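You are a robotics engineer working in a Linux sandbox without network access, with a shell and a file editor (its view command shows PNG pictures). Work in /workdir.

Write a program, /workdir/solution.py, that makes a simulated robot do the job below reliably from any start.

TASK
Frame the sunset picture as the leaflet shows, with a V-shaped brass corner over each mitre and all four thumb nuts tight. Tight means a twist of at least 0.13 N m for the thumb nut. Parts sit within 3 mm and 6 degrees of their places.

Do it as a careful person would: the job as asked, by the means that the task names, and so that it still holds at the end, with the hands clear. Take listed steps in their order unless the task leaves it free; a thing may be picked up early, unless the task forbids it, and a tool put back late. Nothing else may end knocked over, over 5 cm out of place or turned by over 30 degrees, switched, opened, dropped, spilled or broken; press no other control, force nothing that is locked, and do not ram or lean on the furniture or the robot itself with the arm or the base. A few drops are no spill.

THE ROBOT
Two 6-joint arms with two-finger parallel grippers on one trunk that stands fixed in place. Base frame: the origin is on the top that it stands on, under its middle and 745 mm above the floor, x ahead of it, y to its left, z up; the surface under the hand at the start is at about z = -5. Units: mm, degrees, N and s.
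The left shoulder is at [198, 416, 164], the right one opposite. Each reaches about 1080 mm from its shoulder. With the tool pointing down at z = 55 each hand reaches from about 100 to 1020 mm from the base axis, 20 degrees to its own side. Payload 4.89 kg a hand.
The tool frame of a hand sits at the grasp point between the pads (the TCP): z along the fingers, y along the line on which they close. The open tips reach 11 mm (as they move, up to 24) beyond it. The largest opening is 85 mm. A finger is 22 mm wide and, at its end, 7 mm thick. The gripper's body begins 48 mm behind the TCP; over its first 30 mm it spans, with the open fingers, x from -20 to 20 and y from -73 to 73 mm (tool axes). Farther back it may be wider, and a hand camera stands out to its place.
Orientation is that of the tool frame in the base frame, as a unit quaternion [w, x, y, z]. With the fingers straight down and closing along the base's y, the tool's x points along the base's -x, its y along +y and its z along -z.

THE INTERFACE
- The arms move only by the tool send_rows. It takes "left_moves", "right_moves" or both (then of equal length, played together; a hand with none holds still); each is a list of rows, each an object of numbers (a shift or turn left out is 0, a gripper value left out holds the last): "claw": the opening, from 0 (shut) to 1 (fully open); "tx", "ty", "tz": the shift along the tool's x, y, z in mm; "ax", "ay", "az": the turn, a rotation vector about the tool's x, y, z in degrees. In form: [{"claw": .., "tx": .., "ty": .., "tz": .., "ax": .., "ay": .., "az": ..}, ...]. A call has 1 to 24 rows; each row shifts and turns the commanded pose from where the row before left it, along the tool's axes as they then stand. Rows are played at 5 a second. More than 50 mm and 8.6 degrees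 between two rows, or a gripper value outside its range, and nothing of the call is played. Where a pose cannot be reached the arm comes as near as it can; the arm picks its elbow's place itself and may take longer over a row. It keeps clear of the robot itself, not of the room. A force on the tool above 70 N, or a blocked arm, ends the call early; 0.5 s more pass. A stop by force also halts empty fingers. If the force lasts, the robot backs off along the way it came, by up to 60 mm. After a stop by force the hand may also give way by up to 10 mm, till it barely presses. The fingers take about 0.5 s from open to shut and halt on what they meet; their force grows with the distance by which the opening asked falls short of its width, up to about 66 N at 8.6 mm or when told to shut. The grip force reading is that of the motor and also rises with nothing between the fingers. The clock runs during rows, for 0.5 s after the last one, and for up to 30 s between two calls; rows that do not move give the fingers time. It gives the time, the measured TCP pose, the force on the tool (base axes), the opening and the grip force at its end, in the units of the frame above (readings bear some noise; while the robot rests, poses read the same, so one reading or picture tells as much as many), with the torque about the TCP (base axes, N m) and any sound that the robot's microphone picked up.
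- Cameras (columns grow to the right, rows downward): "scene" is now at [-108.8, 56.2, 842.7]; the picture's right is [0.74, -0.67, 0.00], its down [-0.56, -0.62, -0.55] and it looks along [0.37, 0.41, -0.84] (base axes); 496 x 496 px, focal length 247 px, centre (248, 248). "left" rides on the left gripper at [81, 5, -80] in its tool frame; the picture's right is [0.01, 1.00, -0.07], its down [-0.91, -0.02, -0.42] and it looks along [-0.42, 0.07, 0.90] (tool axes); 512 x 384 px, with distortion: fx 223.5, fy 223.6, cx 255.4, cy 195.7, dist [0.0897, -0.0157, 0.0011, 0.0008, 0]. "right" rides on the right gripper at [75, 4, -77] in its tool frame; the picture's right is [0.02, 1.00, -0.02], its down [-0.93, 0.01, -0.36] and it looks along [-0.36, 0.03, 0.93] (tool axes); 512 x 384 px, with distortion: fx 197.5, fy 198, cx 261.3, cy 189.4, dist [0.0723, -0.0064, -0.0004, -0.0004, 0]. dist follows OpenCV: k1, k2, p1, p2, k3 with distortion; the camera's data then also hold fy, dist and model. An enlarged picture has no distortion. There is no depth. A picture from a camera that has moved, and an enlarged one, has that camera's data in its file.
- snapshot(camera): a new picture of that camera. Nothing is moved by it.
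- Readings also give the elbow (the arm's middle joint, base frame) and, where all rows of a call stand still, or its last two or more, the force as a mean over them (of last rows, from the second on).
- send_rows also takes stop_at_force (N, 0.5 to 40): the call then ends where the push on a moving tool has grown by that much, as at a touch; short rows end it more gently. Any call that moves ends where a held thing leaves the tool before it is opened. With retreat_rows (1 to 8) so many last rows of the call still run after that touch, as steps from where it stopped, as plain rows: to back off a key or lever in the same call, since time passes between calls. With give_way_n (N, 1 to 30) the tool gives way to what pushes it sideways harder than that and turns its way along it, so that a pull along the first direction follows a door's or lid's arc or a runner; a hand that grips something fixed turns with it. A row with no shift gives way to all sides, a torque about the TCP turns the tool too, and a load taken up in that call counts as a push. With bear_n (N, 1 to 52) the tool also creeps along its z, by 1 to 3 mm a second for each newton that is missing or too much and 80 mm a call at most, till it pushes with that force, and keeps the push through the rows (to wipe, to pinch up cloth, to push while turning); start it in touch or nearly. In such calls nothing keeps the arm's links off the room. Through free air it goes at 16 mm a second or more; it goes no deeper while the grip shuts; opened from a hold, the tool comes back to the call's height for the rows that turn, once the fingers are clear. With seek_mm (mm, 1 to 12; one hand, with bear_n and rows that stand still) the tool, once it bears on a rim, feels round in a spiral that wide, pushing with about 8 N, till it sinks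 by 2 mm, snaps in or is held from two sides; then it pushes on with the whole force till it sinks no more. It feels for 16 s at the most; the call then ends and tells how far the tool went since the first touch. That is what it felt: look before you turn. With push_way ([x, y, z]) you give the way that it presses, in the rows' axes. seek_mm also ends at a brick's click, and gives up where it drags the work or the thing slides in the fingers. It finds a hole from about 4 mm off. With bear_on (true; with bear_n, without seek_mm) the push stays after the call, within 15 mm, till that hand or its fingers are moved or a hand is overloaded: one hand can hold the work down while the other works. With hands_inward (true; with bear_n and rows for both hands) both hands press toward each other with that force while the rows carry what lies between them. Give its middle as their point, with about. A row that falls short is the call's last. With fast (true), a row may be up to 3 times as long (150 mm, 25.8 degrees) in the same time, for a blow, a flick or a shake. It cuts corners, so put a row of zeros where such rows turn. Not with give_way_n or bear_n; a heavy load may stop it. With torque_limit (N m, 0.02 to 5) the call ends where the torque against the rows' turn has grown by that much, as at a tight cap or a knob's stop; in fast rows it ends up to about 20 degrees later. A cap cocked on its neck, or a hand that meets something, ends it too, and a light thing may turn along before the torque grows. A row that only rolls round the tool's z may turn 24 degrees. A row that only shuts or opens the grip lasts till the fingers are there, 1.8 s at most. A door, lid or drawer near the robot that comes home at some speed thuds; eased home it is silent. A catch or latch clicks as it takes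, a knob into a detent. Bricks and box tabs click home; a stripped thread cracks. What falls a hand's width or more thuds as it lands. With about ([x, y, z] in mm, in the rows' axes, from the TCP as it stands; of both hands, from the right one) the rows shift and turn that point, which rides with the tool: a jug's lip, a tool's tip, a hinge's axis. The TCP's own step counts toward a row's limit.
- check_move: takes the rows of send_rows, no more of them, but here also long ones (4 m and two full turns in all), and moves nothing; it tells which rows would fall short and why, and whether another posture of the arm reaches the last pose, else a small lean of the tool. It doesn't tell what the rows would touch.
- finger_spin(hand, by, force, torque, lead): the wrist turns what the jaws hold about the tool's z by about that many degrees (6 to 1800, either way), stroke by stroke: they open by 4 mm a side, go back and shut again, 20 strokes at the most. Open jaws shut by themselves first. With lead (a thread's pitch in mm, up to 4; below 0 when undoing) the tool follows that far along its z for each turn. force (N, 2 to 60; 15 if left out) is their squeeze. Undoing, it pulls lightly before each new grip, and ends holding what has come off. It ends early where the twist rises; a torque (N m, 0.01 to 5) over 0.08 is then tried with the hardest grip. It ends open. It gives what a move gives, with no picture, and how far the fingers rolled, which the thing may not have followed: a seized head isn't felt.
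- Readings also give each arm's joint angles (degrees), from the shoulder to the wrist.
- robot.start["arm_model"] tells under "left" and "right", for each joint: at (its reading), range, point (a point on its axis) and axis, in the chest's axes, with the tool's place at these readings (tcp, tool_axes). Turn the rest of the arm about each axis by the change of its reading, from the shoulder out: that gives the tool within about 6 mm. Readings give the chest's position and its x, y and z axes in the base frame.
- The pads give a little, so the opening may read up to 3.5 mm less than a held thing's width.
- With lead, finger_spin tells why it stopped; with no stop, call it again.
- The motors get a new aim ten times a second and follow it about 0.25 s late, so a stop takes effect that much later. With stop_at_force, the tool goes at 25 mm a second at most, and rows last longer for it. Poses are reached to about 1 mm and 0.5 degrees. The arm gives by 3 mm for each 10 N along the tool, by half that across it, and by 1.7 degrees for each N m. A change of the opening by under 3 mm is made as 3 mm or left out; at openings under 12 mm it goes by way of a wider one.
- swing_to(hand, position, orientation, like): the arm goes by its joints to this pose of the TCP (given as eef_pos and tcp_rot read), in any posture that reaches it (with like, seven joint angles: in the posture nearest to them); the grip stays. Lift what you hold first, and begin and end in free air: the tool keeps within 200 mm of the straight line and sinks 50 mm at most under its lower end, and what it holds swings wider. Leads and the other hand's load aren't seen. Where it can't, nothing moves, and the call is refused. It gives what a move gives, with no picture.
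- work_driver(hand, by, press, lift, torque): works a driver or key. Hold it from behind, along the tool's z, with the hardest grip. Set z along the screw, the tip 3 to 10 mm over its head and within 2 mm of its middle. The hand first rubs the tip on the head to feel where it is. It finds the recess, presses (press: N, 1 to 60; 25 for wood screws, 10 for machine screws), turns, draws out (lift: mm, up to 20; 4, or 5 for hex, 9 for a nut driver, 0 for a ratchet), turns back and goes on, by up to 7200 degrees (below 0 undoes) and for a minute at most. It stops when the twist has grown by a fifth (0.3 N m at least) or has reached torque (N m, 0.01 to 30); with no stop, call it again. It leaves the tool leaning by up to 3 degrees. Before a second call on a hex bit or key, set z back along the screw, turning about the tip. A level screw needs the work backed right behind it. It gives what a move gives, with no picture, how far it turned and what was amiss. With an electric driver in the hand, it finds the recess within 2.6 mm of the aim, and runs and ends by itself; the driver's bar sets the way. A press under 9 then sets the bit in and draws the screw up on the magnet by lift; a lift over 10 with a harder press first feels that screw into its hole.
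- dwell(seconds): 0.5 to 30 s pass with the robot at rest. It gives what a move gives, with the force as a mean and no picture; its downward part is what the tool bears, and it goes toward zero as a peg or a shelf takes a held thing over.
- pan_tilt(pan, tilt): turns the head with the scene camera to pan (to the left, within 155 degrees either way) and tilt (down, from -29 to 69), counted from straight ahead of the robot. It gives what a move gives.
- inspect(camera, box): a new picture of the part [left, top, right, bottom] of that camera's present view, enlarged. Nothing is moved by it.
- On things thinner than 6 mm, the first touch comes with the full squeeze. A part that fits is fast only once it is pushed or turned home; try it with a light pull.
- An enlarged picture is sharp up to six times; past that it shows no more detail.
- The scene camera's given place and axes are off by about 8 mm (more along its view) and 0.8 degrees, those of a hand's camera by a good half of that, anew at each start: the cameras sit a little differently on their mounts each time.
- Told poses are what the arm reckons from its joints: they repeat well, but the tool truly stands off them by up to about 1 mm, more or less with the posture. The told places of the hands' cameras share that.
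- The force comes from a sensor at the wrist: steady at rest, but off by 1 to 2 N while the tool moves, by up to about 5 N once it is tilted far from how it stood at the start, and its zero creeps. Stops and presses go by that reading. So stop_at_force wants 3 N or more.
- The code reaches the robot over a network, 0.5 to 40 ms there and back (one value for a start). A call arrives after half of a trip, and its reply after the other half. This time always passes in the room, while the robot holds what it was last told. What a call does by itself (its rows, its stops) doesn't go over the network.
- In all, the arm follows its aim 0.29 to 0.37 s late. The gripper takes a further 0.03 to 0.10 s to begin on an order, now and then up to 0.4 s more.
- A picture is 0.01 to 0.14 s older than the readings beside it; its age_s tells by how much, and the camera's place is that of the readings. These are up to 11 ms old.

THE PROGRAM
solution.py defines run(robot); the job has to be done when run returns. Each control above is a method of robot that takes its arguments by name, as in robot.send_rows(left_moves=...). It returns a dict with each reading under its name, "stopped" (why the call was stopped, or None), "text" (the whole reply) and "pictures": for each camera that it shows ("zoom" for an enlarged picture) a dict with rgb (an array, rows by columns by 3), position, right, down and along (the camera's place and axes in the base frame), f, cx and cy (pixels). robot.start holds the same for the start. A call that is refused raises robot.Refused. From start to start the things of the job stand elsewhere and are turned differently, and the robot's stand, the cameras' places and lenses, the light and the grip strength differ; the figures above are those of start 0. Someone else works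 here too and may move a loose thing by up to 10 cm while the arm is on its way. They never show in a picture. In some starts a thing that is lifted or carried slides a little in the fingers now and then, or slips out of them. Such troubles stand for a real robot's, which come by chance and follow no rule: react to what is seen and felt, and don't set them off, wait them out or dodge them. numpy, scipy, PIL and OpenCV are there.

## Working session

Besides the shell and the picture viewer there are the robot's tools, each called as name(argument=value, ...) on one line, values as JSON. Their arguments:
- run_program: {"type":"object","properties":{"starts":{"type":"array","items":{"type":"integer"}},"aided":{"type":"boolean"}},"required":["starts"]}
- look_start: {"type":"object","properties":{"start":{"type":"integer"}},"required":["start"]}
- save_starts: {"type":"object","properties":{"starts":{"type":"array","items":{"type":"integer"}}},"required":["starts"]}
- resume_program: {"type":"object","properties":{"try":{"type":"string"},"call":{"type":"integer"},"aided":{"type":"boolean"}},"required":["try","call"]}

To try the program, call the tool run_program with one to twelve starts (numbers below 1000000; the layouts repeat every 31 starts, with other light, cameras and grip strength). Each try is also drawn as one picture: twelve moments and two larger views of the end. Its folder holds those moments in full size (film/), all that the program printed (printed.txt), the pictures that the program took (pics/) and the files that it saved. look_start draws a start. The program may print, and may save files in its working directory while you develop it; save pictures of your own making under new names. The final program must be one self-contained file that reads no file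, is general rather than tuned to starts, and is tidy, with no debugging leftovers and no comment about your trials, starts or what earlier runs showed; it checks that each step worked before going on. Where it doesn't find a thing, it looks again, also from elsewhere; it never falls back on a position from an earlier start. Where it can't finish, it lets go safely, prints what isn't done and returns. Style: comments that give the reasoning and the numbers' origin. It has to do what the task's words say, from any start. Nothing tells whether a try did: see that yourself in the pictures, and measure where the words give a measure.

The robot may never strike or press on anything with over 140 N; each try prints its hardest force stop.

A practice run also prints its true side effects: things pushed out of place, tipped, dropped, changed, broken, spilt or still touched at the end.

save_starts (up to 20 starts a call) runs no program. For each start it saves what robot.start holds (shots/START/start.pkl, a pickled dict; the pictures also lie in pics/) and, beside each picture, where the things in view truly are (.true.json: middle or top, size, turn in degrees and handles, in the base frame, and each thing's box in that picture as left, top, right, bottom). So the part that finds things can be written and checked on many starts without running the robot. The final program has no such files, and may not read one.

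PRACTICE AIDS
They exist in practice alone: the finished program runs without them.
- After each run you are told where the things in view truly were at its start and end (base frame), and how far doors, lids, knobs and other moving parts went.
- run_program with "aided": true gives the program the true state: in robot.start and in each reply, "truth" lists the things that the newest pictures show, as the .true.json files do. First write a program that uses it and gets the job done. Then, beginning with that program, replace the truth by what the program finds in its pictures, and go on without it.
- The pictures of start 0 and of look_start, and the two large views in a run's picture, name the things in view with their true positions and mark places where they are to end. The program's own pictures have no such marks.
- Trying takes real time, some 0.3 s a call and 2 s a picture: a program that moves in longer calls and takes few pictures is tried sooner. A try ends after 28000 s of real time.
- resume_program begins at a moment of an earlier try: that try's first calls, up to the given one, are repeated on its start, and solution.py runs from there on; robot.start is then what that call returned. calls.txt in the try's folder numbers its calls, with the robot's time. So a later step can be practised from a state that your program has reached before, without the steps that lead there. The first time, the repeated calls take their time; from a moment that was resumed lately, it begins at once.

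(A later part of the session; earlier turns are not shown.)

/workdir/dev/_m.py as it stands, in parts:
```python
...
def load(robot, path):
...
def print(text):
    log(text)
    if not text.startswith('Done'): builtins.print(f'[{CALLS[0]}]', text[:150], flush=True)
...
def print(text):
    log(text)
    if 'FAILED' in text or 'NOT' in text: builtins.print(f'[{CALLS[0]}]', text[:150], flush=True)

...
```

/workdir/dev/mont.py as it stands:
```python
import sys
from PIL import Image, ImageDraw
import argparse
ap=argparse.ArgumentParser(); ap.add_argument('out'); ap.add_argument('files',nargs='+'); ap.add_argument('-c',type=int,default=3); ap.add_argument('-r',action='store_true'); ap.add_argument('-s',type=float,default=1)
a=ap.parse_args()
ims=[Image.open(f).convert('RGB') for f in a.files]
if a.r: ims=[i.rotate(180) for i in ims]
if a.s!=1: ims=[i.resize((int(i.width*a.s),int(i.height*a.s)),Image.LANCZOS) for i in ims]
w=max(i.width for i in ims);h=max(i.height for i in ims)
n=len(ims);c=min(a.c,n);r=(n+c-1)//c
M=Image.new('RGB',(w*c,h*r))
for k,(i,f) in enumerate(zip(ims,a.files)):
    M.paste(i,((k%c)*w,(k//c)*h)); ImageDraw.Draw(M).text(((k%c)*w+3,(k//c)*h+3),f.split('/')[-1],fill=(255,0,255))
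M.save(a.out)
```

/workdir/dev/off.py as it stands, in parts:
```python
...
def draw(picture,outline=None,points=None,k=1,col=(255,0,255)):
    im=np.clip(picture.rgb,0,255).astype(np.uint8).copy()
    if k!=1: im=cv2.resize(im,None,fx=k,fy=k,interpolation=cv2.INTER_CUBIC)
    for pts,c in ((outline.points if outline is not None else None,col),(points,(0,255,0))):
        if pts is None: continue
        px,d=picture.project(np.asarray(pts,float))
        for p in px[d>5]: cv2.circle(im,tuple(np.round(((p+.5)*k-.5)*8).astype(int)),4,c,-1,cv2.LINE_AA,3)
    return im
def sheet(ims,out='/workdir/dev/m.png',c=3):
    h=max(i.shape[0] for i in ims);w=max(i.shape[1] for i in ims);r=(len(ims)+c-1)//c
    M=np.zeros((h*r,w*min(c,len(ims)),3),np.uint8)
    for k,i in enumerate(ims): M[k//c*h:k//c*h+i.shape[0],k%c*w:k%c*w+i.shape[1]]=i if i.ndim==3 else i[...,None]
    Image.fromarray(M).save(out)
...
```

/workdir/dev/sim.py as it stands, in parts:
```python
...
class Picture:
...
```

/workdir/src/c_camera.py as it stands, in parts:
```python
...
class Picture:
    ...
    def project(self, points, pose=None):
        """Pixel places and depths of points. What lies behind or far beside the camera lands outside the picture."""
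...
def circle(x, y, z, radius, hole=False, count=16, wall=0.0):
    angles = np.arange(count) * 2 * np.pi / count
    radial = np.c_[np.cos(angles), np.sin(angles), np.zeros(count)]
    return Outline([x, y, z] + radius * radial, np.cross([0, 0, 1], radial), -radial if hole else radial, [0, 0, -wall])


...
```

```bash
cd /workdir && cat > dev/t90.py <<'EOF'
exec(open('/workdir/dev/off.py').read())
D='runs/061_start450/pics/'
def load_pic(n):
    d=json.load(open(D+n+'.json')); d['rgb']=np.array(Image.open(D+n+'.png').convert('RGB')); return d
print(json.load(open(D+'1201_left.json')))
ims=[]
for n in '1201_left 1249_right 1215_right 1261_left 1255_right 1226_scene'.split():
    p=Picture(load_pic(n))
    px,_=p.project(np.array([[40.,0,20]]))
    x,y=np.int_(px[0]); x=np.clip(x,60,p.size[0]-60); y=np.clip(y,60,p.size[1]-60)
    im=draw(p,points=np.r_[circle(0,0,0,50,count=16).points,circle(0,0,0,70,count=16).points],k=4)
    ims.append(im[4*(y-60):4*(y+60),4*(x-60):4*(x+60)])
sheet(ims)
EOF
python3 dev/t90.py; grep -n "" runs/061_start450/calls.txt | sed -n 1,3p
```

```text
{'position': [352.4, -17.1, 340.7], 'right': [-0.9433, 0.3318, 0.0108], 'down': [0.3246, 0.9151, 0.2393], 'along': [0.0695, 0.2293, -0.9709], 'f': 217.3, 'cx': 266.7, 'cy': 199.8, 'fy': 216.9, 'dist': [0.0337, -0.015, -0.0001, -0.0013, 0], 'model': 'radial', 'age_s': 0.029}
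1:1 2.6 s send_rows
2:2 4.6 s send_rows
3:3 4.6 s snapshot
```

View /workdir/dev/m.png

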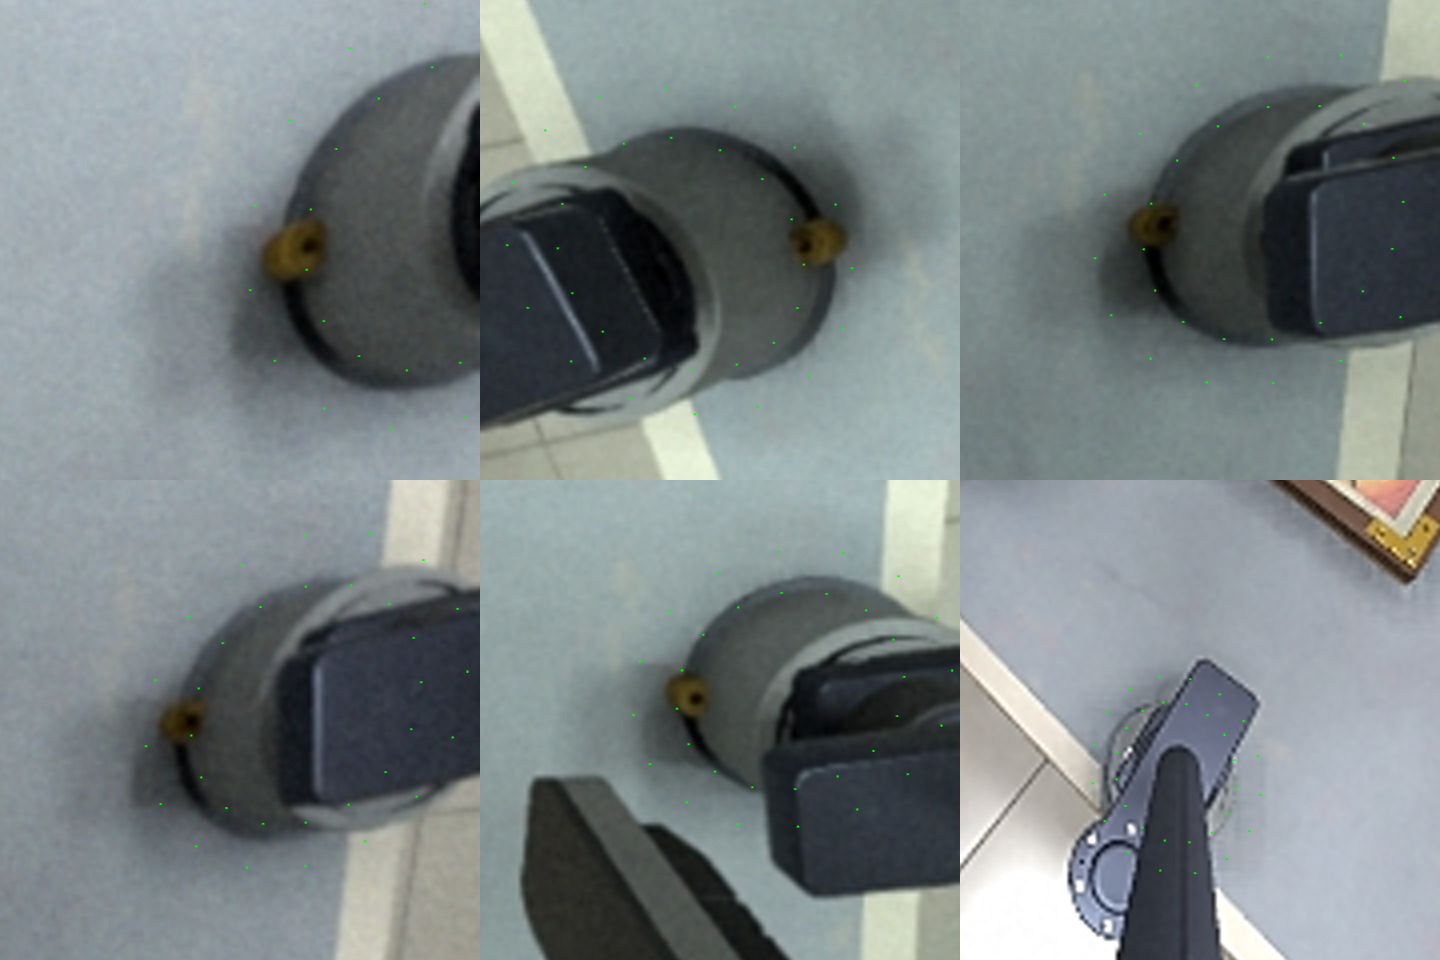

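```bash
cd /workdir && cat src/h_sheets.py
```

```text
# ---------------------------------------------------------------------------------------------------------------------
# Taking up, pressing home and letting go

BULGE = 105.0  # an arm's base overhangs what lies closer to its axis than this, so that has to be drawn out first


def nearest_spoke(cell, points):
    """The shortest of the level ways from a base's axis to one of these points."""
    spokes = [(point - arm.chain.base)[:2] for point in points for arm in (cell.left, cell.right)]
    return min(spokes, key=np.linalg.norm)


def drawn_back(tool, height):
    """The tool drawn back along its axis till it is so much higher. A leaning hand thus gets in under an overhang."""
    return tool @ shift(z=height / tool[2, 2])


def take_up(cell, arm, part, width, pose):
    """Shuts the fingers on a part at this pose and lifts it. The pads give by up to 3.5 mm; empty ones shut to 1 mm."""
    def holds():
        return max(1.2, width - 3.5) < arm.opening < width + 2.5

    arm.grip(0)
    log('grip', part.kind, arm.opening, width)
    if not holds():
        if part.kind == 'corner' and 2 < arm.opening < 6:  # they have stood it on edge, so they lay it over again
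            arm.grip(13)
            arm.lower(shift(z=22) @ arm.aim @ shift(y=25), force=5)
        raise Trouble(f'the fingers missed the {part.kind}')
    arm.held, arm.hold, arm.source = part, inverse(pose) @ arm.aim, pose
    cell.parts.remove(part)
    spoke = nearest_spoke(cell, apply(arm.aim, np.r_[arm.load, [[-17, 0, 24], [17, 0, 24]]]))  # the tips, with a margin
    if np.linalg.norm(spoke) < BULGE:
        arm.rise(7)
        arm.line(shift(*BULGE * unit(spoke) - spoke, 3) @ arm.aim, 6)
    arm.rise(40)
    if not holds():
        raise Trouble(f'the {part.kind} slipped from the fingers')


def ease_home(arm, height, force):
    """Wiggles in growing circles until the tool gets under this height."""
    for radius in (0.4, 1.2, 2.2, 3.2):
        arm.rub([apply(turn('z', angle), [radius, 0, 0]) for angle in range(0, 720, 60)] + [(0, 0)], force)
        log('wiggle', radius, arm.pose[2, 3] - height + 1.8, arm.force)
        if arm.pose[2, 3] < height:
            break


def note_seated(cell, part, seat):
    part.seat, part.pose = seat, cell.panel.pose @ seat
    cell.parts.append(part)


def fingertips(cell, places, yaws=(0, 90, 180, 270)):
    """An arm, and its shut tool's poses with the tips' lowest edge at these places; no poses if they are out of reach.
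    The tool takes the nearest of the turns that leaves the arm room, and leans from or toward the base if need be."""
    options = itertools.product((0, 15, -15, 30, -30), cell.arms)
    for lean, arm in sorted(options, key=lambda option: abs(option[0]) + 20 * (option[1] is not cell.working)):
        heading = turn('z', cell.heading(arm, places[0][:3, 3]))
        tilt, runs = heading @ turn('y', lean) @ inverse(heading), []
        for yaw in yaws:
            tool = tilt @ lying(0, 0, tip_reach(0), yaw_of(places[0]) + yaw) @ DOWN
            lowest = np.clip(-8 * tool[2, :2], -1, 1) * TIPS
            runs.append([shift(*place[:3, 3]) @ tool @ shift(*-lowest) for place in places])
        for tools in sorted(runs, key=lambda tools: apart(tools[0], arm.aim)[1]):
            if cell.ease(arm, [*tools, shift(z=50) @ tools[0]]) > 3:
                cell.change_to(arm)
                return arm, tools
    return cell.working, []


def feel(cell, place):
    """How much higher than this place the shut fingers touch something; not a number if it is out of reach."""
    arm, tools = fingertips(cell, [place])
    if not tools:
        return np.nan
    cell.travel(arm, shift(z=38) @ tools[0], opening=0)
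    arm.lower(shift(z=-6) @ tools[0], force=3)
    height = arm.pose[2, 3] - tools[0][2, 3]
    log('touch', height, round(tilt_of(tools[0])))
    arm.rise(40)
    return height


def feels_wrong(cell, place):
    """Whether the fingers touch more than 2 mm off this height, twice: the sensor's noise can end a touch early."""
    return all(abs(feel(cell, place)) > 2 for _ in range(2))


def lies_flat(cell, part, places):
    """Feels at these places whether a sheet lies flat between the pins."""
    tops = [part.pose @ shift(*place, THICKNESS[part.kind] * part.scale) for place in places]
    part.done = not any(feels_wrong(cell, top) for top in tops)
    return part.done


def let_go(cell, arm):
    """Puts what the hand still holds back where it was taken, or else straight down, and lifts the hand clear.
    What has slipped out is noted as lying under the hand, to be looked for from there."""
    arm.play([arm.aim] * 2)
    part = arm.held
    if part and arm.reading('grip_force') > 5 and arm.opening > 1.2:
        try:
            cell.travel(arm, shift(z=42) @ arm.source @ arm.hold)
        except (NoWay, Blocked):
            print('There is no way back, so the part is set down here.')
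        arm.lower(cell.raised(arm, shift(z=-500) @ arm.aim, -3))
    elif part:
        cell.astray.add(part.kind)
    if part:
        centre = apply(arm.pose, arm.load.mean(0))
        arm.held, part.pose = None, arm.source
        if part.kind not in THICKNESS:
            part.pose = lying(*part.pose[:3, 3], yaw_of(arm.pose @ inverse(arm.hold)))
        if part.kind not in UPRIGHT:
            part.pose = shift(*(centre - part.centre)[:2]) @ part.pose
        elif np.linalg.norm((centre - cell.slot)[:2]) > 60:  # any nearer, it may be back in its slot
            part.pose = lying(*centre[:2], cell.table, 0)
        cell.parts.insert(0, part)
    if arm.lowered:
        arm.grip(min(85, arm.opening + 10))
        arm.rise(50)


# ---------------------------------------------------------------------------------------------------------------------
# Picture and pane. They stand upright and can only be held by their top edge, but the gripper is too thick to lay them
# flat. So the foot is set down against the far pins, and the sheet is let down leaning on the lower finger.

SLANT = 55.0  # degrees from the level; the wrist then stays well over the table
BITE = 18.0  # of the fingers over the top edge
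OVERHANG = 58.0  # of the sheet's end toward the camera, which stands 75 to 81 out and so sees the foot's corner


def edge_grip(part, end, overhang=OVERHANG):
    """The tool's pose on a sheet's top (+y) edge, near its +x or -x end."""
    a, b = np.array(SHEET) * part.scale
    thickness = THICKNESS[part.kind] * part.scale
    return (shift(end * (a - overhang), b - BITE + tip_reach(thickness), thickness / 2)
            @ turn('x', 90) @ turn('z', 90 - 90 * end))


def turned_over(part):
    return part.pose @ shift(z=THICKNESS[part.kind] * part.scale) @ turn('y', 180)


def tipped(part, place, angle, gap):
    """A sheet's pose when it is tipped up about its -y edge, that edge being `gap` short of its place."""
    b = SHEET[1] * part.scale
    return place @ shift(y=gap - b) @ turn('x', angle) @ shift(y=b)


def shows_print(cell, picture, part):
    """Above zero if the sunset faces the camera: the warmth scatters by 0.25 or more over it, by 0.05 over its back."""
    inside = ground_grid(part.pose, np.arange(-70, 71, 5.0), np.arange(-45, 46, 5.0))
    values, seen = sample(picture, tones_of(cell, picture), inside)
    return seen.mean() * (values[seen, 1].std() - 0.13) if seen.any() else 0


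def look_at_picture(cell, arm):
    """Finds the upright picture anew from either side, and which side is printed."""
    if not cell.loose('picture'):
        take_stock(cell, survey(cell))
    part = cell.loose('picture')[0]
    top, yaw, pictures = apply(part.pose, [0, SHEET[1], 0]), yaw_of(part.pose), []
    for side in (-1, 1):
        yaws = sorted(yaw + np.array([0, 180]), key=lambda each: -np.cos(np.radians(each - yaw_of(arm.aim @ DOWN))))
        pictures += cell.view(arm, top + side * 85 * part.pose[:3, 2], 210,
                              directions_of([*yaws, yaw + 90 * side, yaw - 90 * side], (10, -10, 30, -30)))
    found = picture_candidates(cell, pictures, top)
    if not found or found[0][0] < 0.3 * trust(cell, 'picture', found[0][1]):
        raise cell.forget(part, 'is not where it seemed to be')
    log('picture', P(found[0][1]), found[0][0])
    note_picture(cell, found[0][1])
    part, printed, wood = cell.loose('picture')[0], 0, 0
    rack_top = part.pose @ shift(y=(RACK[2] - SLOT_FLOOR - SHEET[1]) * cell.scale) @ turn('x', 90)
    for picture in pictures:
        aside = apply(inverse(part.pose), picture.place)[2]
        printed += aside * shows_print(cell, picture, part)
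        beside = ground_grid(rack_top, np.arange(-35, 36, 5.0), np.sign(aside) * np.arange(29, 56, 2.0))
        values, seen = sample(picture, likeness(tones_of(cell, picture), TONES['pine'][0]), beside)
        wood += np.sign(aside) * np.mean(seen * (values - 0.4))  # the rack goes on only toward its second slot
    log('printed', printed, 'wood', wood)
    if abs(wood) > 0.3:
        cell.parts.remove(cell.loose('pane')[int(wood < 0)])
    if printed < 0:
        part.pose = turned_over(part)
    return part


def look_at_pane(cell):
    """The pane is found by the rack, which shows through it: it stands in the slot in which the picture did not."""
    s = cell.scale
    pictures = cell.view(cell.left, np.r_[cell.slot[:2], cell.table], 360)
    found = [(mark, pose) for mark, pose in candidates(cell, pictures, 'rack', cell.slot)
             if np.linalg.norm(pose[:2, 3] - cell.slot[:2]) < 90]
    if not found or found[0][0] < 0.08:
        raise Trouble('the rack is not in sight')
    log('rack', P(found[0][1]), found[0][0])
    middle = found[0][1] @ shift(0, THICKNESS['pane'] / 2 * s, (SLOT_FLOOR + SHEET[1]) * s)
    slots = [middle @ shift(y=side * SLOT_GAP / 2 * s) @ turn('x', 90) for side in (-1, 1)]
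    part = Part('pane', max(slots, key=lambda pose: np.linalg.norm(pose[:3, 3] - cell.slot)), s)
    cell.parts = [other for other in cell.parts if other.kind != 'pane'] + [part]
    cell.choose_parking()
    return part


def tipping_way(part, place, bar):
    """A carried sheet's poses from upright to its slant. Upright, its foot is over the near or the far bar of the
    mount, or over the bare panel beside that, so that it shows against a plain ground."""
    inside = BAR['mount'] / (2 if part.kind == 'pane' else 1)
    first = (SHEET[1] + bar * (SHEET[1] - inside) + THICKNESS[part.kind] / 2) * part.scale
    return [shift(z=45) @ tipped(part, place, angle, gap) for angle, gap in np.linspace((90, first), (SLANT, 28), 7)]


def plan_sheet(cell, part, holds):
    """One of the ways to hold a sheet, the way round in which to lay it, and the bar over which to bring it. A hold is
    its ease and cost, the arm, the sheet's pose with the side that goes up, the end, and the tool's offset there."""
    plans = []
    for hold, seat, bar in itertools.product(holds, seats_of(part.kind, part.scale)[0], (-1, 1)):
        taking, cost, arm, _, end, offset = hold[:6]
        grip, place = edge_grip(part, end) @ offset, cell.panel.pose @ seat
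        laying = [each @ grip for each in (*tipping_way(part, place, bar)[::2], tipped(part, place, SLANT, 3))]
        near_edge = apply(place, [0, SHEET[1] * part.scale, 0])
        laying.append(shift(*near_edge - apply(laying[-1], [0, 0, 24])) @ laying[-1])
        laying = [shift(*-35 * end * place[:3, 0]) @ laying[0], *laying, laying[-1] @ shift(z=-50)]
        eases = taking, cell.ease(arm, laying) if taking > 0 else 0
        if min(eases) > 0:
            plans.append((min(*eases, 15) + 0.01 * sum(eases) - cost - bar, hold[2:], seat, bar))
    log('plans', [(round(plan[0]), plan[1][2], plan[1][4:], plan[3]) for plan in best_first(plans)[:3]], len(plans))
    if not plans:
        raise Trouble(f'the {part.kind} cannot be brought to the panel')
    return best_first(plans)[cell.attempt // 2 % len(plans)][1:]


def take_from_rack(cell, arm, kind):
    part = look_at_picture(cell, arm) if kind == 'picture' else look_at_pane(cell)
    sides, holds = [part.pose] + [turned_over(part)] * (kind == 'pane'), []
    # A lean toward the sheet's end keeps the shoulder off a rack close by, or brings a far one within reach.
    for pose, end, lean in itertools.product(sides, (1, -1), (0, 15, 25)):
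        ease = cell.ease(arm, [shift(z=BITE + 25) @ pose @ edge_grip(part, end) @ turn('y', -lean)])
        holds.append((ease, lean / 3, arm, pose, end, turn('y', -lean)))
    (_, part.pose, end, offset), seat, bar = plan_sheet(cell, part, holds)
    tool = part.pose @ edge_grip(part, end) @ offset
    cell.travel(arm, shift(z=BITE + 25) @ tool, opening=30)
    if arm.lower(tool, force=5, step=5):
        raise Trouble(f'the fingers met something over the {kind}')
    take_up(cell, arm, part, THICKNESS[kind] * part.scale, part.pose)
    return end, offset, seat, bar


def foot_depth(part):
    """From the TCP to the foot of a held sheet."""
    return tip_reach(THICKNESS[part.kind]) - BITE + 2 * SHEET[1] * part.scale


def foot_corner(picture, tool, part):
    """How far from the tool's axis the held sheet's foot ends, or None if that doesn't show.

    The camera sees the sheet edge-on, as a wedge whose tip is this corner; the background there has to be plain."""
    xs, ys = OVERHANG + np.arange(-12, 24, 0.25), np.arange(-4, 4.1, 0.25)
    pixels = picture.project(ground_grid(tool @ shift(z=foot_depth(part)), xs, ys))[0]
    strips = cv2.blur(picture.colours(pixels), (1, 9))[4:-4]
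    slope = 4 * np.linalg.norm(gaussian_filter1d(strips, 2, axis=1, order=1), axis=2).max(0)  # grey levels a mm
    least = max(7, 0.75 * slope.max())  # the grain reaches 5; nearer the hand, its shadow may cross the wedge
    peaks = np.flatnonzero((slope == maximum_filter(slope, 9)) & (slope > least))
    log('peaks', xs[peaks], slope[peaks], np.median(slope), slope.max())
    return xs[peaks[-1]] if len(peaks) else None


def finger_under(part, place, tool, opening, angle, gap, bite):
    """This slanted tool, shifted so that a tipped sheet's top edge rests on its lower pad, `bite` from the tip."""
    pose = inverse(place) @ tool
    edge = apply(tipped(part, np.eye(4), angle, gap), [0, SHEET[1] * part.scale, 0])
    way, normal = unit(pose[:3, 2] * [0, 1, 1]), pose[:3, 1] * np.sign(pose[2, 1])
    pose[1:3, 3] = (edge + (bite - tip_reach(opening)) * way + opening / 2 * normal)[1:]
    return place @ pose


def let_down(arm, part, place):
    """Opens the fingers and lowers the leaning sheet on the lower one, which then draws out from under it."""
    length, thickness = 2 * SHEET[1] * part.scale, THICKNESS[part.kind] * part.scale
    opening = 38.0  # the upper finger then clears the sheet when it lies flat
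    tool_at = functools.partial(finger_under, part, place, arm.aim, opening)
    arm.held = None
    arm.play([arm.aim] * 3, opening)
    first = SLANT - np.degrees((opening - thickness) / 2 / length)
    # On the way down the finger pushes the foot up to the far pins; the near edge passes the pins' tips at 10 degrees.
    steps = [*np.linspace((first, thickness, BITE - 2), (22, thickness, 12), 7)[1:], (22, 0, 12), (22, -3, 12),
             (21, -3, 12), (18, -2, 11), (15, -1, 10), (13, 0, 9), (11, 0, 8), (9, 0, 7), (7, 0, 6)]
    arm.play([tool_at(*step) for step in steps], stop_at_force=15)
    arm.lower(tool_at(2, 0, 5), force=3)
    arm.play([shift(*(out * place[:3, 1] + [0, 0, 1])) @ arm.aim for out in range(0, 11, 2)])
    arm.line(arm.aim @ shift(z=-50))


def stand_on_panel(cell, arm, end, offset, seat, bar, squared):
    """Measures the panel and the held sheet, and lowers that onto its foot at a slant. Returns its intended pose."""
    part, s = arm.held, cell.scale
    for _ in range(3):
        cell.travel(arm, tipping_way(part, cell.panel.pose @ seat, bar)[0] @ shift(x=-35 * end) @ arm.hold)
        picture = cell.look(arm)
        if measure_panel(cell, [picture], cell.panel.pose, (4, 2.5, 1.5)):
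            break
        find_panel_again(cell, arm)
    else:
        raise Trouble('the back panel cannot be measured')
    corner = apply(arm.pose @ inverse(arm.hold), [end * SHEET[0] * s, -SHEET[1] * s, 0])
    overhang = foot_corner(cell.enlarge(arm, picture, corner, 25), arm.pose @ inverse(offset), part) or OVERHANG
    # The sheet was taken to within a few mm. If its foot is farther off, it has swung in the fingers, mostly outward.
    swing = 0 if squared else overhang - np.clip(overhang, OVERHANG - 4, OVERHANG + 1)
    arm.hold = edge_grip(part, end, overhang - swing) @ turn('y', -np.degrees(swing / foot_depth(part))) @ offset
    place = cell.panel.pose @ seat
    standing = tipped(part, place, SLANT, THICKNESS[part.kind] * s * np.sin(np.radians(SLANT)) + 1)
    arm.play([pose @ arm.hold for pose in tipping_way(part, place, bar)[1:]])
    arm.settle(standing @ shift(y=45) @ arm.hold)
    arm.lower(standing @ shift(y=-12) @ arm.hold, force=3)
    return standing


def square_up(cell, arm, end, offset, seat, bar):
    """Stands the held sheet upright on the panel, with its ends between pin and stud. It settles on its foot between
    the opened fingers and is then taken anew. Returns the tool's new offset."""
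    part, place = arm.held, cell.panel.pose @ seat
    gap = SHEET[1] + bar * (SHEET[1] - BAR['spacer']) + THICKNESS[part.kind] / 2
    tool = tipped(part, place, 90, gap * cell.scale) @ edge_grip(part, end)
    arm.line(shift(z=55) @ tool @ offset, 15)
    arm.lower(shift(z=-12) @ tool @ offset, force=3)
    early = max(0, (arm.pose - tool @ offset)[2, 3])
    # If it has swung, it stands on its far corner and would drop out of open fingers, so it is pressed down about that.
    arm.lower(shift(*early * (0.8 * end * place[:3, 0] - [0, 0, 1])) @ arm.aim, force=15)
    log('square', early, (arm.pose - tool @ offset)[2, 3], arm.force)
    offset = shift(z=-offset[2, 3]) @ offset
    arm.grip(13)
    arm.hold = edge_grip(part, end) @ offset
    arm.lower(shift(z=(tool - arm.aim)[2, 3]) @ arm.aim, force=8)
    arm.grip(0)
    if arm.opening < 1.2:
        raise Slipped(f'the {part.kind} slipped from the fingers')
    arm.rise(45)
    return offset


def set_sheet_in(cell, arm, end, offset, seat, bar):
    """Lays the held sheet between the pins. If its foot touches early or late, it has slid or swung unseen."""
    part = arm.held
    for squared in range(4):
        standing = stand_on_panel(cell, arm, end, offset, seat, bar, squared)
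        early = (inverse(standing) @ arm.pose @ inverse(arm.hold))[1, 3]
        log('foot short', early)
        if abs(early) < (3.5, 5.5, 5.5, np.inf)[squared]:
            break
        arm.line(standing @ shift(y=55) @ arm.hold, 10)
        offset = square_up(cell, arm, end, offset, seat, bar)
    note_seated(cell, part, seat)
    let_down(arm, part, part.pose)


def nudge_in(cell, part, length):
    """A sheet that is a few mm off rides on the pins with one edge, which is then 16 mm or more up. So it is drawn
    toward its low side, where the other pins stop it just as it drops in. False if no such slope is felt."""
    top = part.pose @ shift(z=THICKNESS[part.kind] * part.scale)
    ways = np.array([(1, 0), (0, 1), (-1, 0), (0, -1)])
    heights = np.array([feel(cell, top @ shift(*way * SHEET / 2)) for way in ways])
    log('nudge', heights)
    cell.pane_rides = part.kind == 'pane' and np.any(heights > 2)
    rise = top[:3, :2] @ (heights @ ways)
    arm, tools = fingertips(cell, [top])
    if not (tools and heights.min() > -2 and np.linalg.norm(rise) > 3):
        return False
    cell.travel(arm, shift(z=38) @ tools[0], opening=0)
    arm.lower(tools[0], force=3)
    arm.rub([-share * length * unit(rise) for share in (0, 0, *np.linspace(0, 1, 12))], force=5)
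    log('rubbed', arm.pose[2, 3] - tools[0][2, 3], arm.force)
    arm.rise(45)
    return True


def lay_sheet(cell, kind):
    if not cell.seated(kind):
        cell.change_to(cell.left)  # the rack stands at the kit's left end
        in_rack = cell.attempt < 2 and all(part.stands for part in cell.loose(kind))
        fallen = None if in_rack else find_fallen_sheet(cell, kind)
        if not cell.seated(kind):
            plan = scoop_up(cell, fallen) if fallen else take_from_rack(cell, cell.left, kind)
            set_sheet_in(cell, cell.working, *plan)
    cell.choose_parking()
    part, nudges = cell.seated(kind)[0], 0
    while not lies_flat(cell, part, [(0, 30), (0, -30)]):
        nudges += 1
        if nudges > 3 or not nudge_in(cell, part, 8 * nudges):
            raise cell.unseat(part, 'does not lie flat on the panel')
```

```bash
cd /workdir && cat src/l_sheetfall.py; cd runs/061_start447/pics && python3 ../../../dev/mont.py ../../../dev/m.png 129_left.png 136_left.png 139_left.png 155_left.png 175_left.png 273_left.png -c 3 -s 0.9
```

```text
# ---------------------------------------------------------------------------------------------------------------------
# A picture or pane that has fallen, or rides on the pins, mostly has an edge in the air. The lower finger goes under
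# that and tips the sheet up till both fingers can shut on it.

def find_fallen_sheet(cell, kind):
    """The sheet as it lies near where it was lost, which may be on its seat. None if it is to be sought in the rack."""
    for last in cell.loose(kind):
        if not last.stands:
            cell.lost[kind] = last.centre
            cell.parts.remove(last)
    near = cell.lost.get(kind, cell.slot)
    part, pictures = Part(kind, lying(*near[:2], cell.table, 50 * cell.attempt), cell.scale), []
    window = polygon(rectangle(*np.array(SHEET) - BAR['mount'])[::-1], THICKNESS['mount']).scaled(cell.scale)
    doubt = 0 if cell.pane_rides else 0.7  # the mount is as large, but has a window; that shows through the pane, too
    cell.astray.add(kind)
    for height, aside in ((400, (90, 0, 0)), (260, (0, 60, 0))):
        for side in (-1, 1):
            for picture in cell.view(cell.left, apply(part.pose, side * np.array(aside)), height):
                pictures.append(show_tint(cell, picture) if kind == 'pane' else picture)
        marks = [(0.45, part.pose)]
        for _, pose in candidates(cell, pictures, kind, part.centre)[:20]:
            pose, share = fit_pose(pictures, part.outline, pose, [5] * 6, (8, 5, 3, 2), tolerance=1.2)
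            outer, inner = (best_supported(pictures, outline, [pose])[0] for outline in (part.outline, window))
            if apply(pose, part.outline.points)[:, 2].min() > cell.table - height / 20:
                marks.append(((share + outer) / 2 - doubt * inner, pose))
        mark, part.pose = best_first(marks)[0]
        log('fallen', kind, P(part.pose), mark)
    if mark < 0.58:  # sheets reach 0.65 or more, look-alikes about 0.5
        return None
    if kind == 'picture' and sum(shows_print(cell, picture, part) for picture in pictures) < 0:
        part.pose = turned_over(part)
    cell.parts = [other for other in cell.parts if other.kind != kind] + [part]
    for seat in seats_of(kind, cell.scale)[0]:
        if np.all(np.less(apart(cell.panel.pose @ seat, part.pose), (4, 2))):
            part.seat, part.pose = seat, cell.panel.pose @ seat
    return part


def scoop_up(cell, part):
    """Takes a lying sheet by a long edge. Returns the end, the tool's offset, the seat and the bar for laying it."""
    opening, holds = 50.0, []

    def tools_for(pose, end, offset, slant):
        upper = pose if pose[2, 2] > 0 else turned_over(Part(part.kind, pose, part.scale))
        tool = tipped(part, upper, slant, 0) @ inverse(upper) @ pose @ edge_grip(part, end) @ offset
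        return functools.partial(finger_under, part, upper, tool, opening)

    faces = [part.pose] + [turned_over(part)] * (part.kind == 'pane')
    for face, yaw, end, slant in itertools.product(faces, (0, 180), (1, -1), (20, 28, 38, 50)):
        pose = face @ turn('z', yaw)
        for bite, aside in itertools.product(np.arange(BITE, 5, -2), (0, 10, -10)):  # 5 mm would not hold the pane
            tool_at = tools_for(pose, end, shift(x=aside), slant)
            if min(hand_room(cell, part, tool_at(0, gap, bite), opening) for gap in (0, 12, 24)) > 0.5:
                tools = [tool_at(0, 0, bite), tool_at(0, 24, bite), shift(z=40) @ tool_at(slant - 8, 0, bite)]
                cost = (BITE - bite) / 2 + (90 - tilt_of(tools[0])) / 3  # the edge may slide off a steep pad
                hold = pose, end, shift(x=aside), slant, bite
                holds += [(cell.ease(arm, tools), cost, arm, *hold) for arm in cell.arms]
                break
    try:
        (arm, part.pose, end, offset, slant, bite), seat, bar = plan_sheet(cell, part, holds)
    except Trouble:
        shove(cell, part)
        raise
    tool_at = tools_for(part.pose, end, offset, slant)
    outside = tool_at(0, bite + 6, bite)
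    cell.change_to(arm)
    cell.travel(arm, shift(z=40) @ outside, opening)
    if arm.lower(outside, force=3):
        bite -= (arm.pose[2, 3] + 0.5 - outside[2, 3]) / np.sin(np.radians(slant))
    log('scoop', arm.name, end, slant, tilt_of(arm.pose), bite)
    if bite < 4:
        raise Trouble(f'there is no room for a finger under the {part.kind}')
    # Shutting, the lower finger tips it by the last 9 degrees.
    arm.play([tool_at(0, gap, bite) for gap in np.linspace(bite + 6, -3, 9)]
             + [tool_at(angle, -3, bite) for angle in range(slant - 8)], stop_at_force=15)
    offset = offset @ shift(z=bite - BITE)
    width = THICKNESS[part.kind] * part.scale + 2  # the pins may hold it askew in the fingers
    take_up(cell, arm, part, width, arm.aim @ inverse(edge_grip(part, end) @ offset))
    return end, offset, seat, bar
```

View /workdir/dev/m.png

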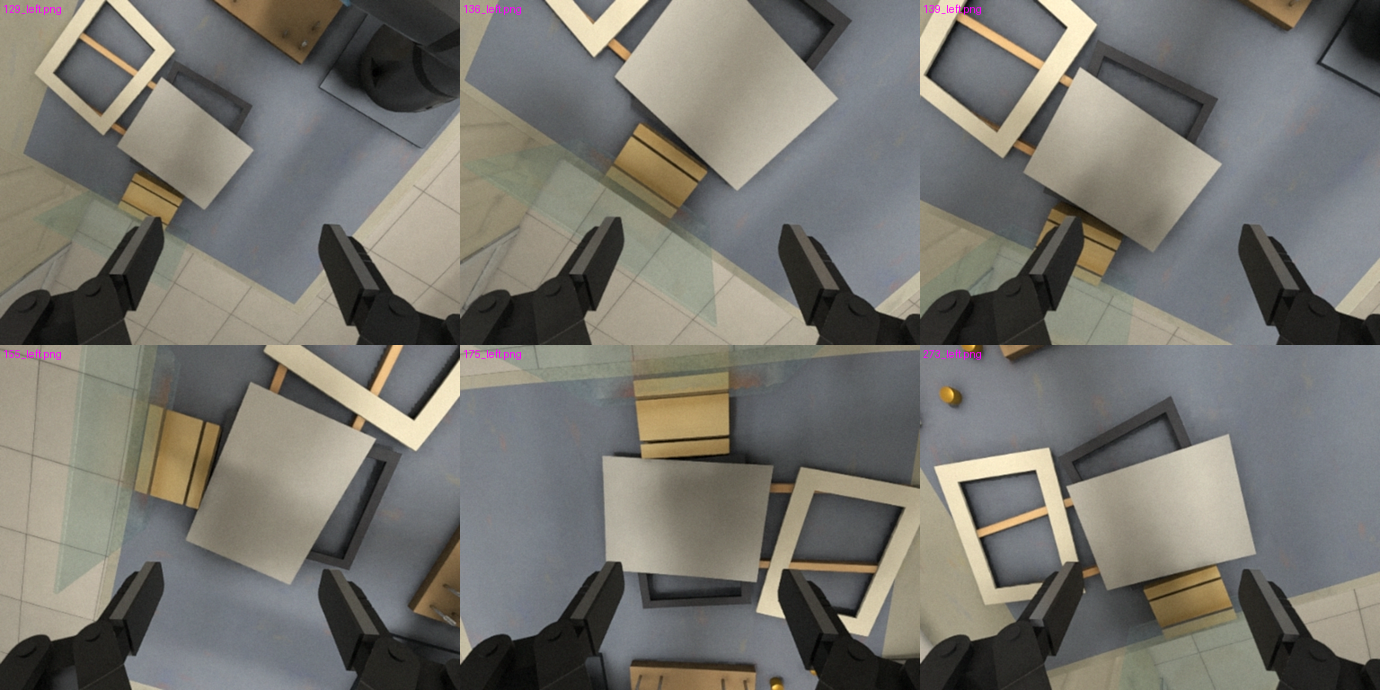

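```bash
cd /workdir; cat dev/lay.py; cat dev/sim.py; ls shots/12/pics; python3 - <<'EOF'
import json,glob
for f in glob.glob('/workdir/shots/12/pics/*true.json'):
    d=json.load(open(f)); print(f)
    for t in (d if isinstance(d,list) else d.get('things',d)): print('  ',{k:t[k] for k in t if k in('name','middle','turn','top')})
EOF
```

```text
exec(open('/workdir/dev/off.py').read())
def things_of(n):
    things=[]; src=[]
    for m in (n,n+31):
        for f in glob.glob(f'/workdir/shots/{m}/pics/*.true.json'):
            tr=json.load(open(f)); src.append(tr if isinstance(tr,list) else tr.get('things',tr))
    for f in glob.glob(f'/workdir/runs/026_start{n+62}/data.pkl')+glob.glob(f'/workdir/runs/024_start{n}/data.pkl'): src.append(pickle.load(open(f,'rb'))['things'])
    if os.path.exists(f'/workdir/dev/things_{n}.pkl'): src.append(pickle.load(open(f'/workdir/dev/things_{n}.pkl','rb')))
    for tr in src:
        for t in tr:
            if not any(u['name']==t['name'] and np.linalg.norm(np.subtract(u['centre'],t['centre'])[:2])<25 for u in things): things.append(t)
    return things
def mk(n):
    class R: start=pickle.load(open(f'/workdir/shots/{n}/start.pkl','rb'))
    cell=Cell(R); cell.things=things_of(n)
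    from_truth(cell,cell.things); cell.table=cell.panel.pose[2,3]-13*cell.scale; cell.carry=CARRY
    if cell.leaflet is None:
        f=f'/workdir/dev/leaf_{n}.npy'
        if not os.path.exists(f): np.save(f,leaflet_places(cell,[Picture(R.start['pictures']['scene'],hidden=cell.arm_bodies())])[0][1])
        cell.leaflet=np.load(f)
    cell.leaflet_half=220
    for a in (cell.left,cell.right):
        a.parking=a.chain.solve(lying(*a.chain.base[:2],PARKED[1],cell.heading(a,a.pose[:3,3]))@shift(x=PARKED[0])@DOWN)
    cell.choose_parking()
    return cell
# kinematic dry run of the whole job with perfect perception: python3 dev/sim.py layouts...
exec(open('/workdir/dev/lay.py').read()); exec(open('/workdir/src/z_main.py').read())
ATTEMPTS = 2
class Fake:
    class Refused(Exception): pass
    def __init__(self, n):
        self.world = W = mk(n); self.start = dict(W.robot.start); self.n = n; self.width = 0; self.rows = 0; self.worst = {}; self.step = ''; self.strokes = 0; self.touch = False
        self.size = ([t['size'] for t in W.things if 'leaflet' in t['name']] or [[430, 196, 270]])[0]; W.leaflet_half = self.size[0] / 2
        self.q, self.aim = {}, {}
        for a in (W.left, W.right): self.aim[a.name] = a.pose; self.q[a.name] = a.chain.follow(a.pose, a.joints)
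        self.open = dict(left=85, right=85)
    def note(self, key, v):
        if v < self.worst.get(key, (999,))[0]: self.worst[key] = (round(v), self.step + (f".{self.rows}" if self.step == "0" else ""))
    def send_rows(self, left_moves=None, right_moves=None, **kw):
        h = 'left' if left_moves else 'right'; W = self.world; a = getattr(W, h); b = W.other(a); c = a.chain; stopped = None
        theirs = b.chain.spheres(self.q[b.name])
        for row in left_moves or right_moves:
            self.rows += 1; self.aim[h] = self.aim[h] @ motion([row.get(k, 0) for k in ('tx', 'ty', 'tz', 'ax', 'ay', 'az')])
            if 'claw' in row: self.open[h] = max(85 * row['claw'], self.width)
            q = c.follow(self.aim[h], self.q[h])
            if q is None or (q < c.range[:, 0]).any() or (q > c.range[:, 1]).any() or q[2] > 158.8 or q[1] < -58: self.aim[h] = c.forward(self.q[h]); stopped = f'limit {q}'; break
            self.q[h] = q; S = c.spheres(q)
            self.note('leaflet', np.min(W.leaflet_distance(S) - c.radii))
            for p in W.loose('picture', 'pane'): self.note('sheet', np.min((p.distance(S) - c.radii)[c.swings & (c.link < 5)]))
            self.note('arm', np.min(np.linalg.norm(S[:, None] - theirs, axis=2) - c.radii[:, None] - b.chain.radii))
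        if 'torque_limit' in kw or 'stop_at_force' in kw and self.touch: stopped = 'asked'
        T = self.aim[h]; x, y, z, w = Rotation.from_matrix(T[:3, :3]).as_quat(); j = np.zeros(7); j[c.used] = self.q[h]
        return {'stopped': stopped, 'text': '', 'time': self.rows / 5, h + '_eef_pos': T[:3, 3], h + '_tcp_rot': [w, x, y, z], h + '_joint angles': j, h + '_opening': self.open[h], h + '_grip_force': 50}
    def snapshot(self, camera): return {'pictures': {camera: None}}
class Picture:
    def __init__(self, *a, **k): self.hidden = []; self.told = self.pose = np.eye(4); self.place = np.array([0, 5000 * (-1) ** FLIP, 0]); self.call = 0
Cell.overview = Cell.look = lambda self, arm: Picture(); Cell.enlarge = lambda *a: Picture(); Cell.arm_bodies = lambda *a: []
_view = Cell.view
def view(self, arm, point, *a):
    r = _view(self, arm, point, *a)
    if not r: R.blind.append(R.step + arm.name[0])
    return r
Cell.view = view
def leaflet_place(cell, pictures): return R.world.leaflet.copy()
def measure_leaflet(cell, pictures, margin): cell.leaflet, cell.leaflet_half = R.world.leaflet @ shift(3 - margin), R.world.leaflet_half + 7 + margin
def candidates(cell, pictures, kind, near=None, *a):
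    if not pictures: return []
    if kind == 'panel': return [(1, (cell.panel or R.world.panel).pose)]
    if kind == 'rack': return [(1, R.rack)]
    return [(1, p.pose) for p in R.world.loose(kind)]
def picture_candidates(cell, pictures, near=None): return [(1, p.pose) for p in R.world.loose('picture')] if pictures else []
def fit_edges(pictures, at, start, *a, **k): n = np.array(start, float); n[10] = R.world.scale; return n, 1
def fit_pose(pictures, outline, pose, *a, **k): return pose, float(len(pictures) > 0)
def climb(p, o, pose, *a): return 1, pose
def feel(*a, f=feel): return 0 * f(*a)
def stand_on_panel(*a, f=stand_on_panel):
    R.touch = True; r = f(*a); R.touch = False; a[1].line(r @ a[1].hold); return r
def find_bare_panel(cell, pictures): return Part("panel", R.world.panel.pose, R.world.scale)
def tell_from_shadow(*a): pass
def tones_of(*a): return np.zeros((2, 2, 3))
def sample(p, im, points): return np.ones((*points.shape[:2], 3) if points.shape[1] > 20 else points.shape[:2]), np.ones(points.shape[:2], bool)
def likeness(t, r): return t
_lap = look_at_picture
def look_at_picture(cell, arm):
    p = _lap(cell, arm); cell.parts = [q for q in cell.parts if q.kind != 'pane'] + [Part('pane', R.world.loose('pane')[0].pose, cell.scale)]; return p
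def foot_corner(*a): return None
def centre_on_stud(*a): pass
def twist(*a): return True
class Map:
    def __init__(self, pictures, images, frame, half, step):
        self.points = ground_grid(frame, *(np.arange(-h, h, step) for h in half)); d = [p.distance(self.points, axes=2) for p in R.world.parts]
        d += [box_distance(self.points[..., :2] - a.chain.base[:2], -100, 100) for a in (R.world.left, R.world.right)]
        d += [box_distance(apply(inverse(lying(*t['centre'], t['yaw'])), self.points)[..., :2], -np.array(t['size'][:2]) / 2, np.array(t['size'][:2]) / 2) for t in R.world.things if any(w in t['name'] for w in ('rest', 'rack', 'leaflet'))]
        self.values = np.min(d, 0) > 0
_take_up, _tighten, _note = take_up, tighten, note_seated
def take_up(cell, arm, part, width, pose):
    R.width = width; R.world.parts.remove(min(R.world.loose(part.kind), key=lambda p: np.linalg.norm(p.centre - part.centre))); _take_up(cell, arm, part, width, pose); R.width = 0
def tighten(cell, nut): R.width = grip_width(nut); _tighten(cell, nut); R.width = 0
def print(text):
    if 'Trouble' in text: R.troubles.append(R.step + text[text.index(':'):])
def dry(n, flip=0, last=99):
    global R, FLIP, cell
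    FLIP = flip % 2; R = Fake(n); R.troubles, R.blind = [], []; t = time.time(); LOG.clear()
    a, b = R.world.loose('picture', 'pane'); R.rack = lying(*(a.centre + b.centre)[:2] / 2, R.world.table, yaw_of(a.pose))
    if flip // 2: a.kind, b.kind = b.kind, a.kind
    have = {k: len(R.world.loose(k)) for k in ORDER}; cell = Cell(R); missing = ''
    for i, step in enumerate(STEPS[:last]):
        R.step = str(i); k = step[2] if len(step) > 2 else 'nut' if 'nut' in step[0] else None
        if k and not R.world.loose(k): missing += k[0]; continue
        if not carry_out(cell, *step): R.troubles.append('FAILED'); break
    R.step = 'end'; carry_out(cell, 'x', lambda cell: cell.park(cell.working))
    plans = [l.split() for l in LOG if ' plan ' in l][1::2]
    builtins.print(n, f'{time.time() - t:.0f}s', R.rows // 5, *[f'{k}={v[0]}@{v[1]}' for k, v in R.worst.items()], ''.join(w[w.index('lean') - 1][0] + w[w.index('lean') + 1].strip('0')[:1] for w in plans),
                   [l.split('plans ')[1][2:].split(',')[0] for l in LOG if 'plans ' in l], 'slide' * any('slid' in l for l in LOG), missing and 'missing ' + missing, R.blind or '', list(dict.fromkeys(R.troubles)) or '', flush=True)
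if sys.argv[0].endswith('sim.py'):
    for n in sys.argv[1:]:
        try: dry(int(n) % 31, int(n) // 31)
        except Exception: builtins.print(n, traceback.format_exc()[-160:].replace("\n", " "))
000_left.json
000_left.png
000_left.true.json
000_right.json
000_right.png
000_right.true.json
000_scene.json
000_scene.png
000_scene.true.json
/workdir/shots/12/pics/000_scene.true.json
   {'name': 'frame back panel'}
   {'name': 'sunset picture'}
   {'name': 'black spacer'}
   {'name': 'cream window mount'}
   {'name': 'clear pane'}
   {'name': 'long frame rail'}
   {'name': 'short frame rail'}
   {'name': 'long frame rail'}
   {'name': 'short frame rail'}
   {'name': 'brass corner'}
   {'name': 'brass corner'}
   {'name': 'brass corner'}
   {'name': 'brass corner'}
   {'name': 'thumb nut'}
   {'name': 'thumb nut'}
   {'name': 'thumb nut'}
/workdir/shots/12/pics/000_right.true.json
   {'name': 'frame back panel'}
   {'name': 'sunset picture'}
   {'name': 'black spacer'}
   {'name': 'cream window mount'}
   {'name': 'clear pane'}
   {'name': 'long frame rail'}
   {'name': 'short frame rail'}
   {'name': 'long frame rail'}
   {'name': 'short frame rail'}
   {'name': 'brass corner'}
   {'name': 'brass corner'}
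   {'name': 'brass corner'}
   {'name': 'brass corner'}
   {'name': 'thumb nut'}
   {'name': 'thumb nut'}
   {'name': 'thumb nut'}
/workdir/shots/12/pics/000_left.true.json
   {'name': 'frame back panel'}
   {'name': 'sunset picture'}
   {'name': 'black spacer'}
   {'name': 'cream window mount'}
   {'name': 'clear pane'}
   {'name': 'long frame rail'}
   {'name': 'short frame rail'}
   {'name': 'long frame rail'}
   {'name': 'short frame rail'}
   {'name': 'brass corner'}
   {'name': 'brass corner'}
   {'name': 'brass corner'}
   {'name': 'brass corner'}
   {'name': 'thumb nut'}
   {'name': 'thumb nut'}
   {'name': 'thumb nut'}
```

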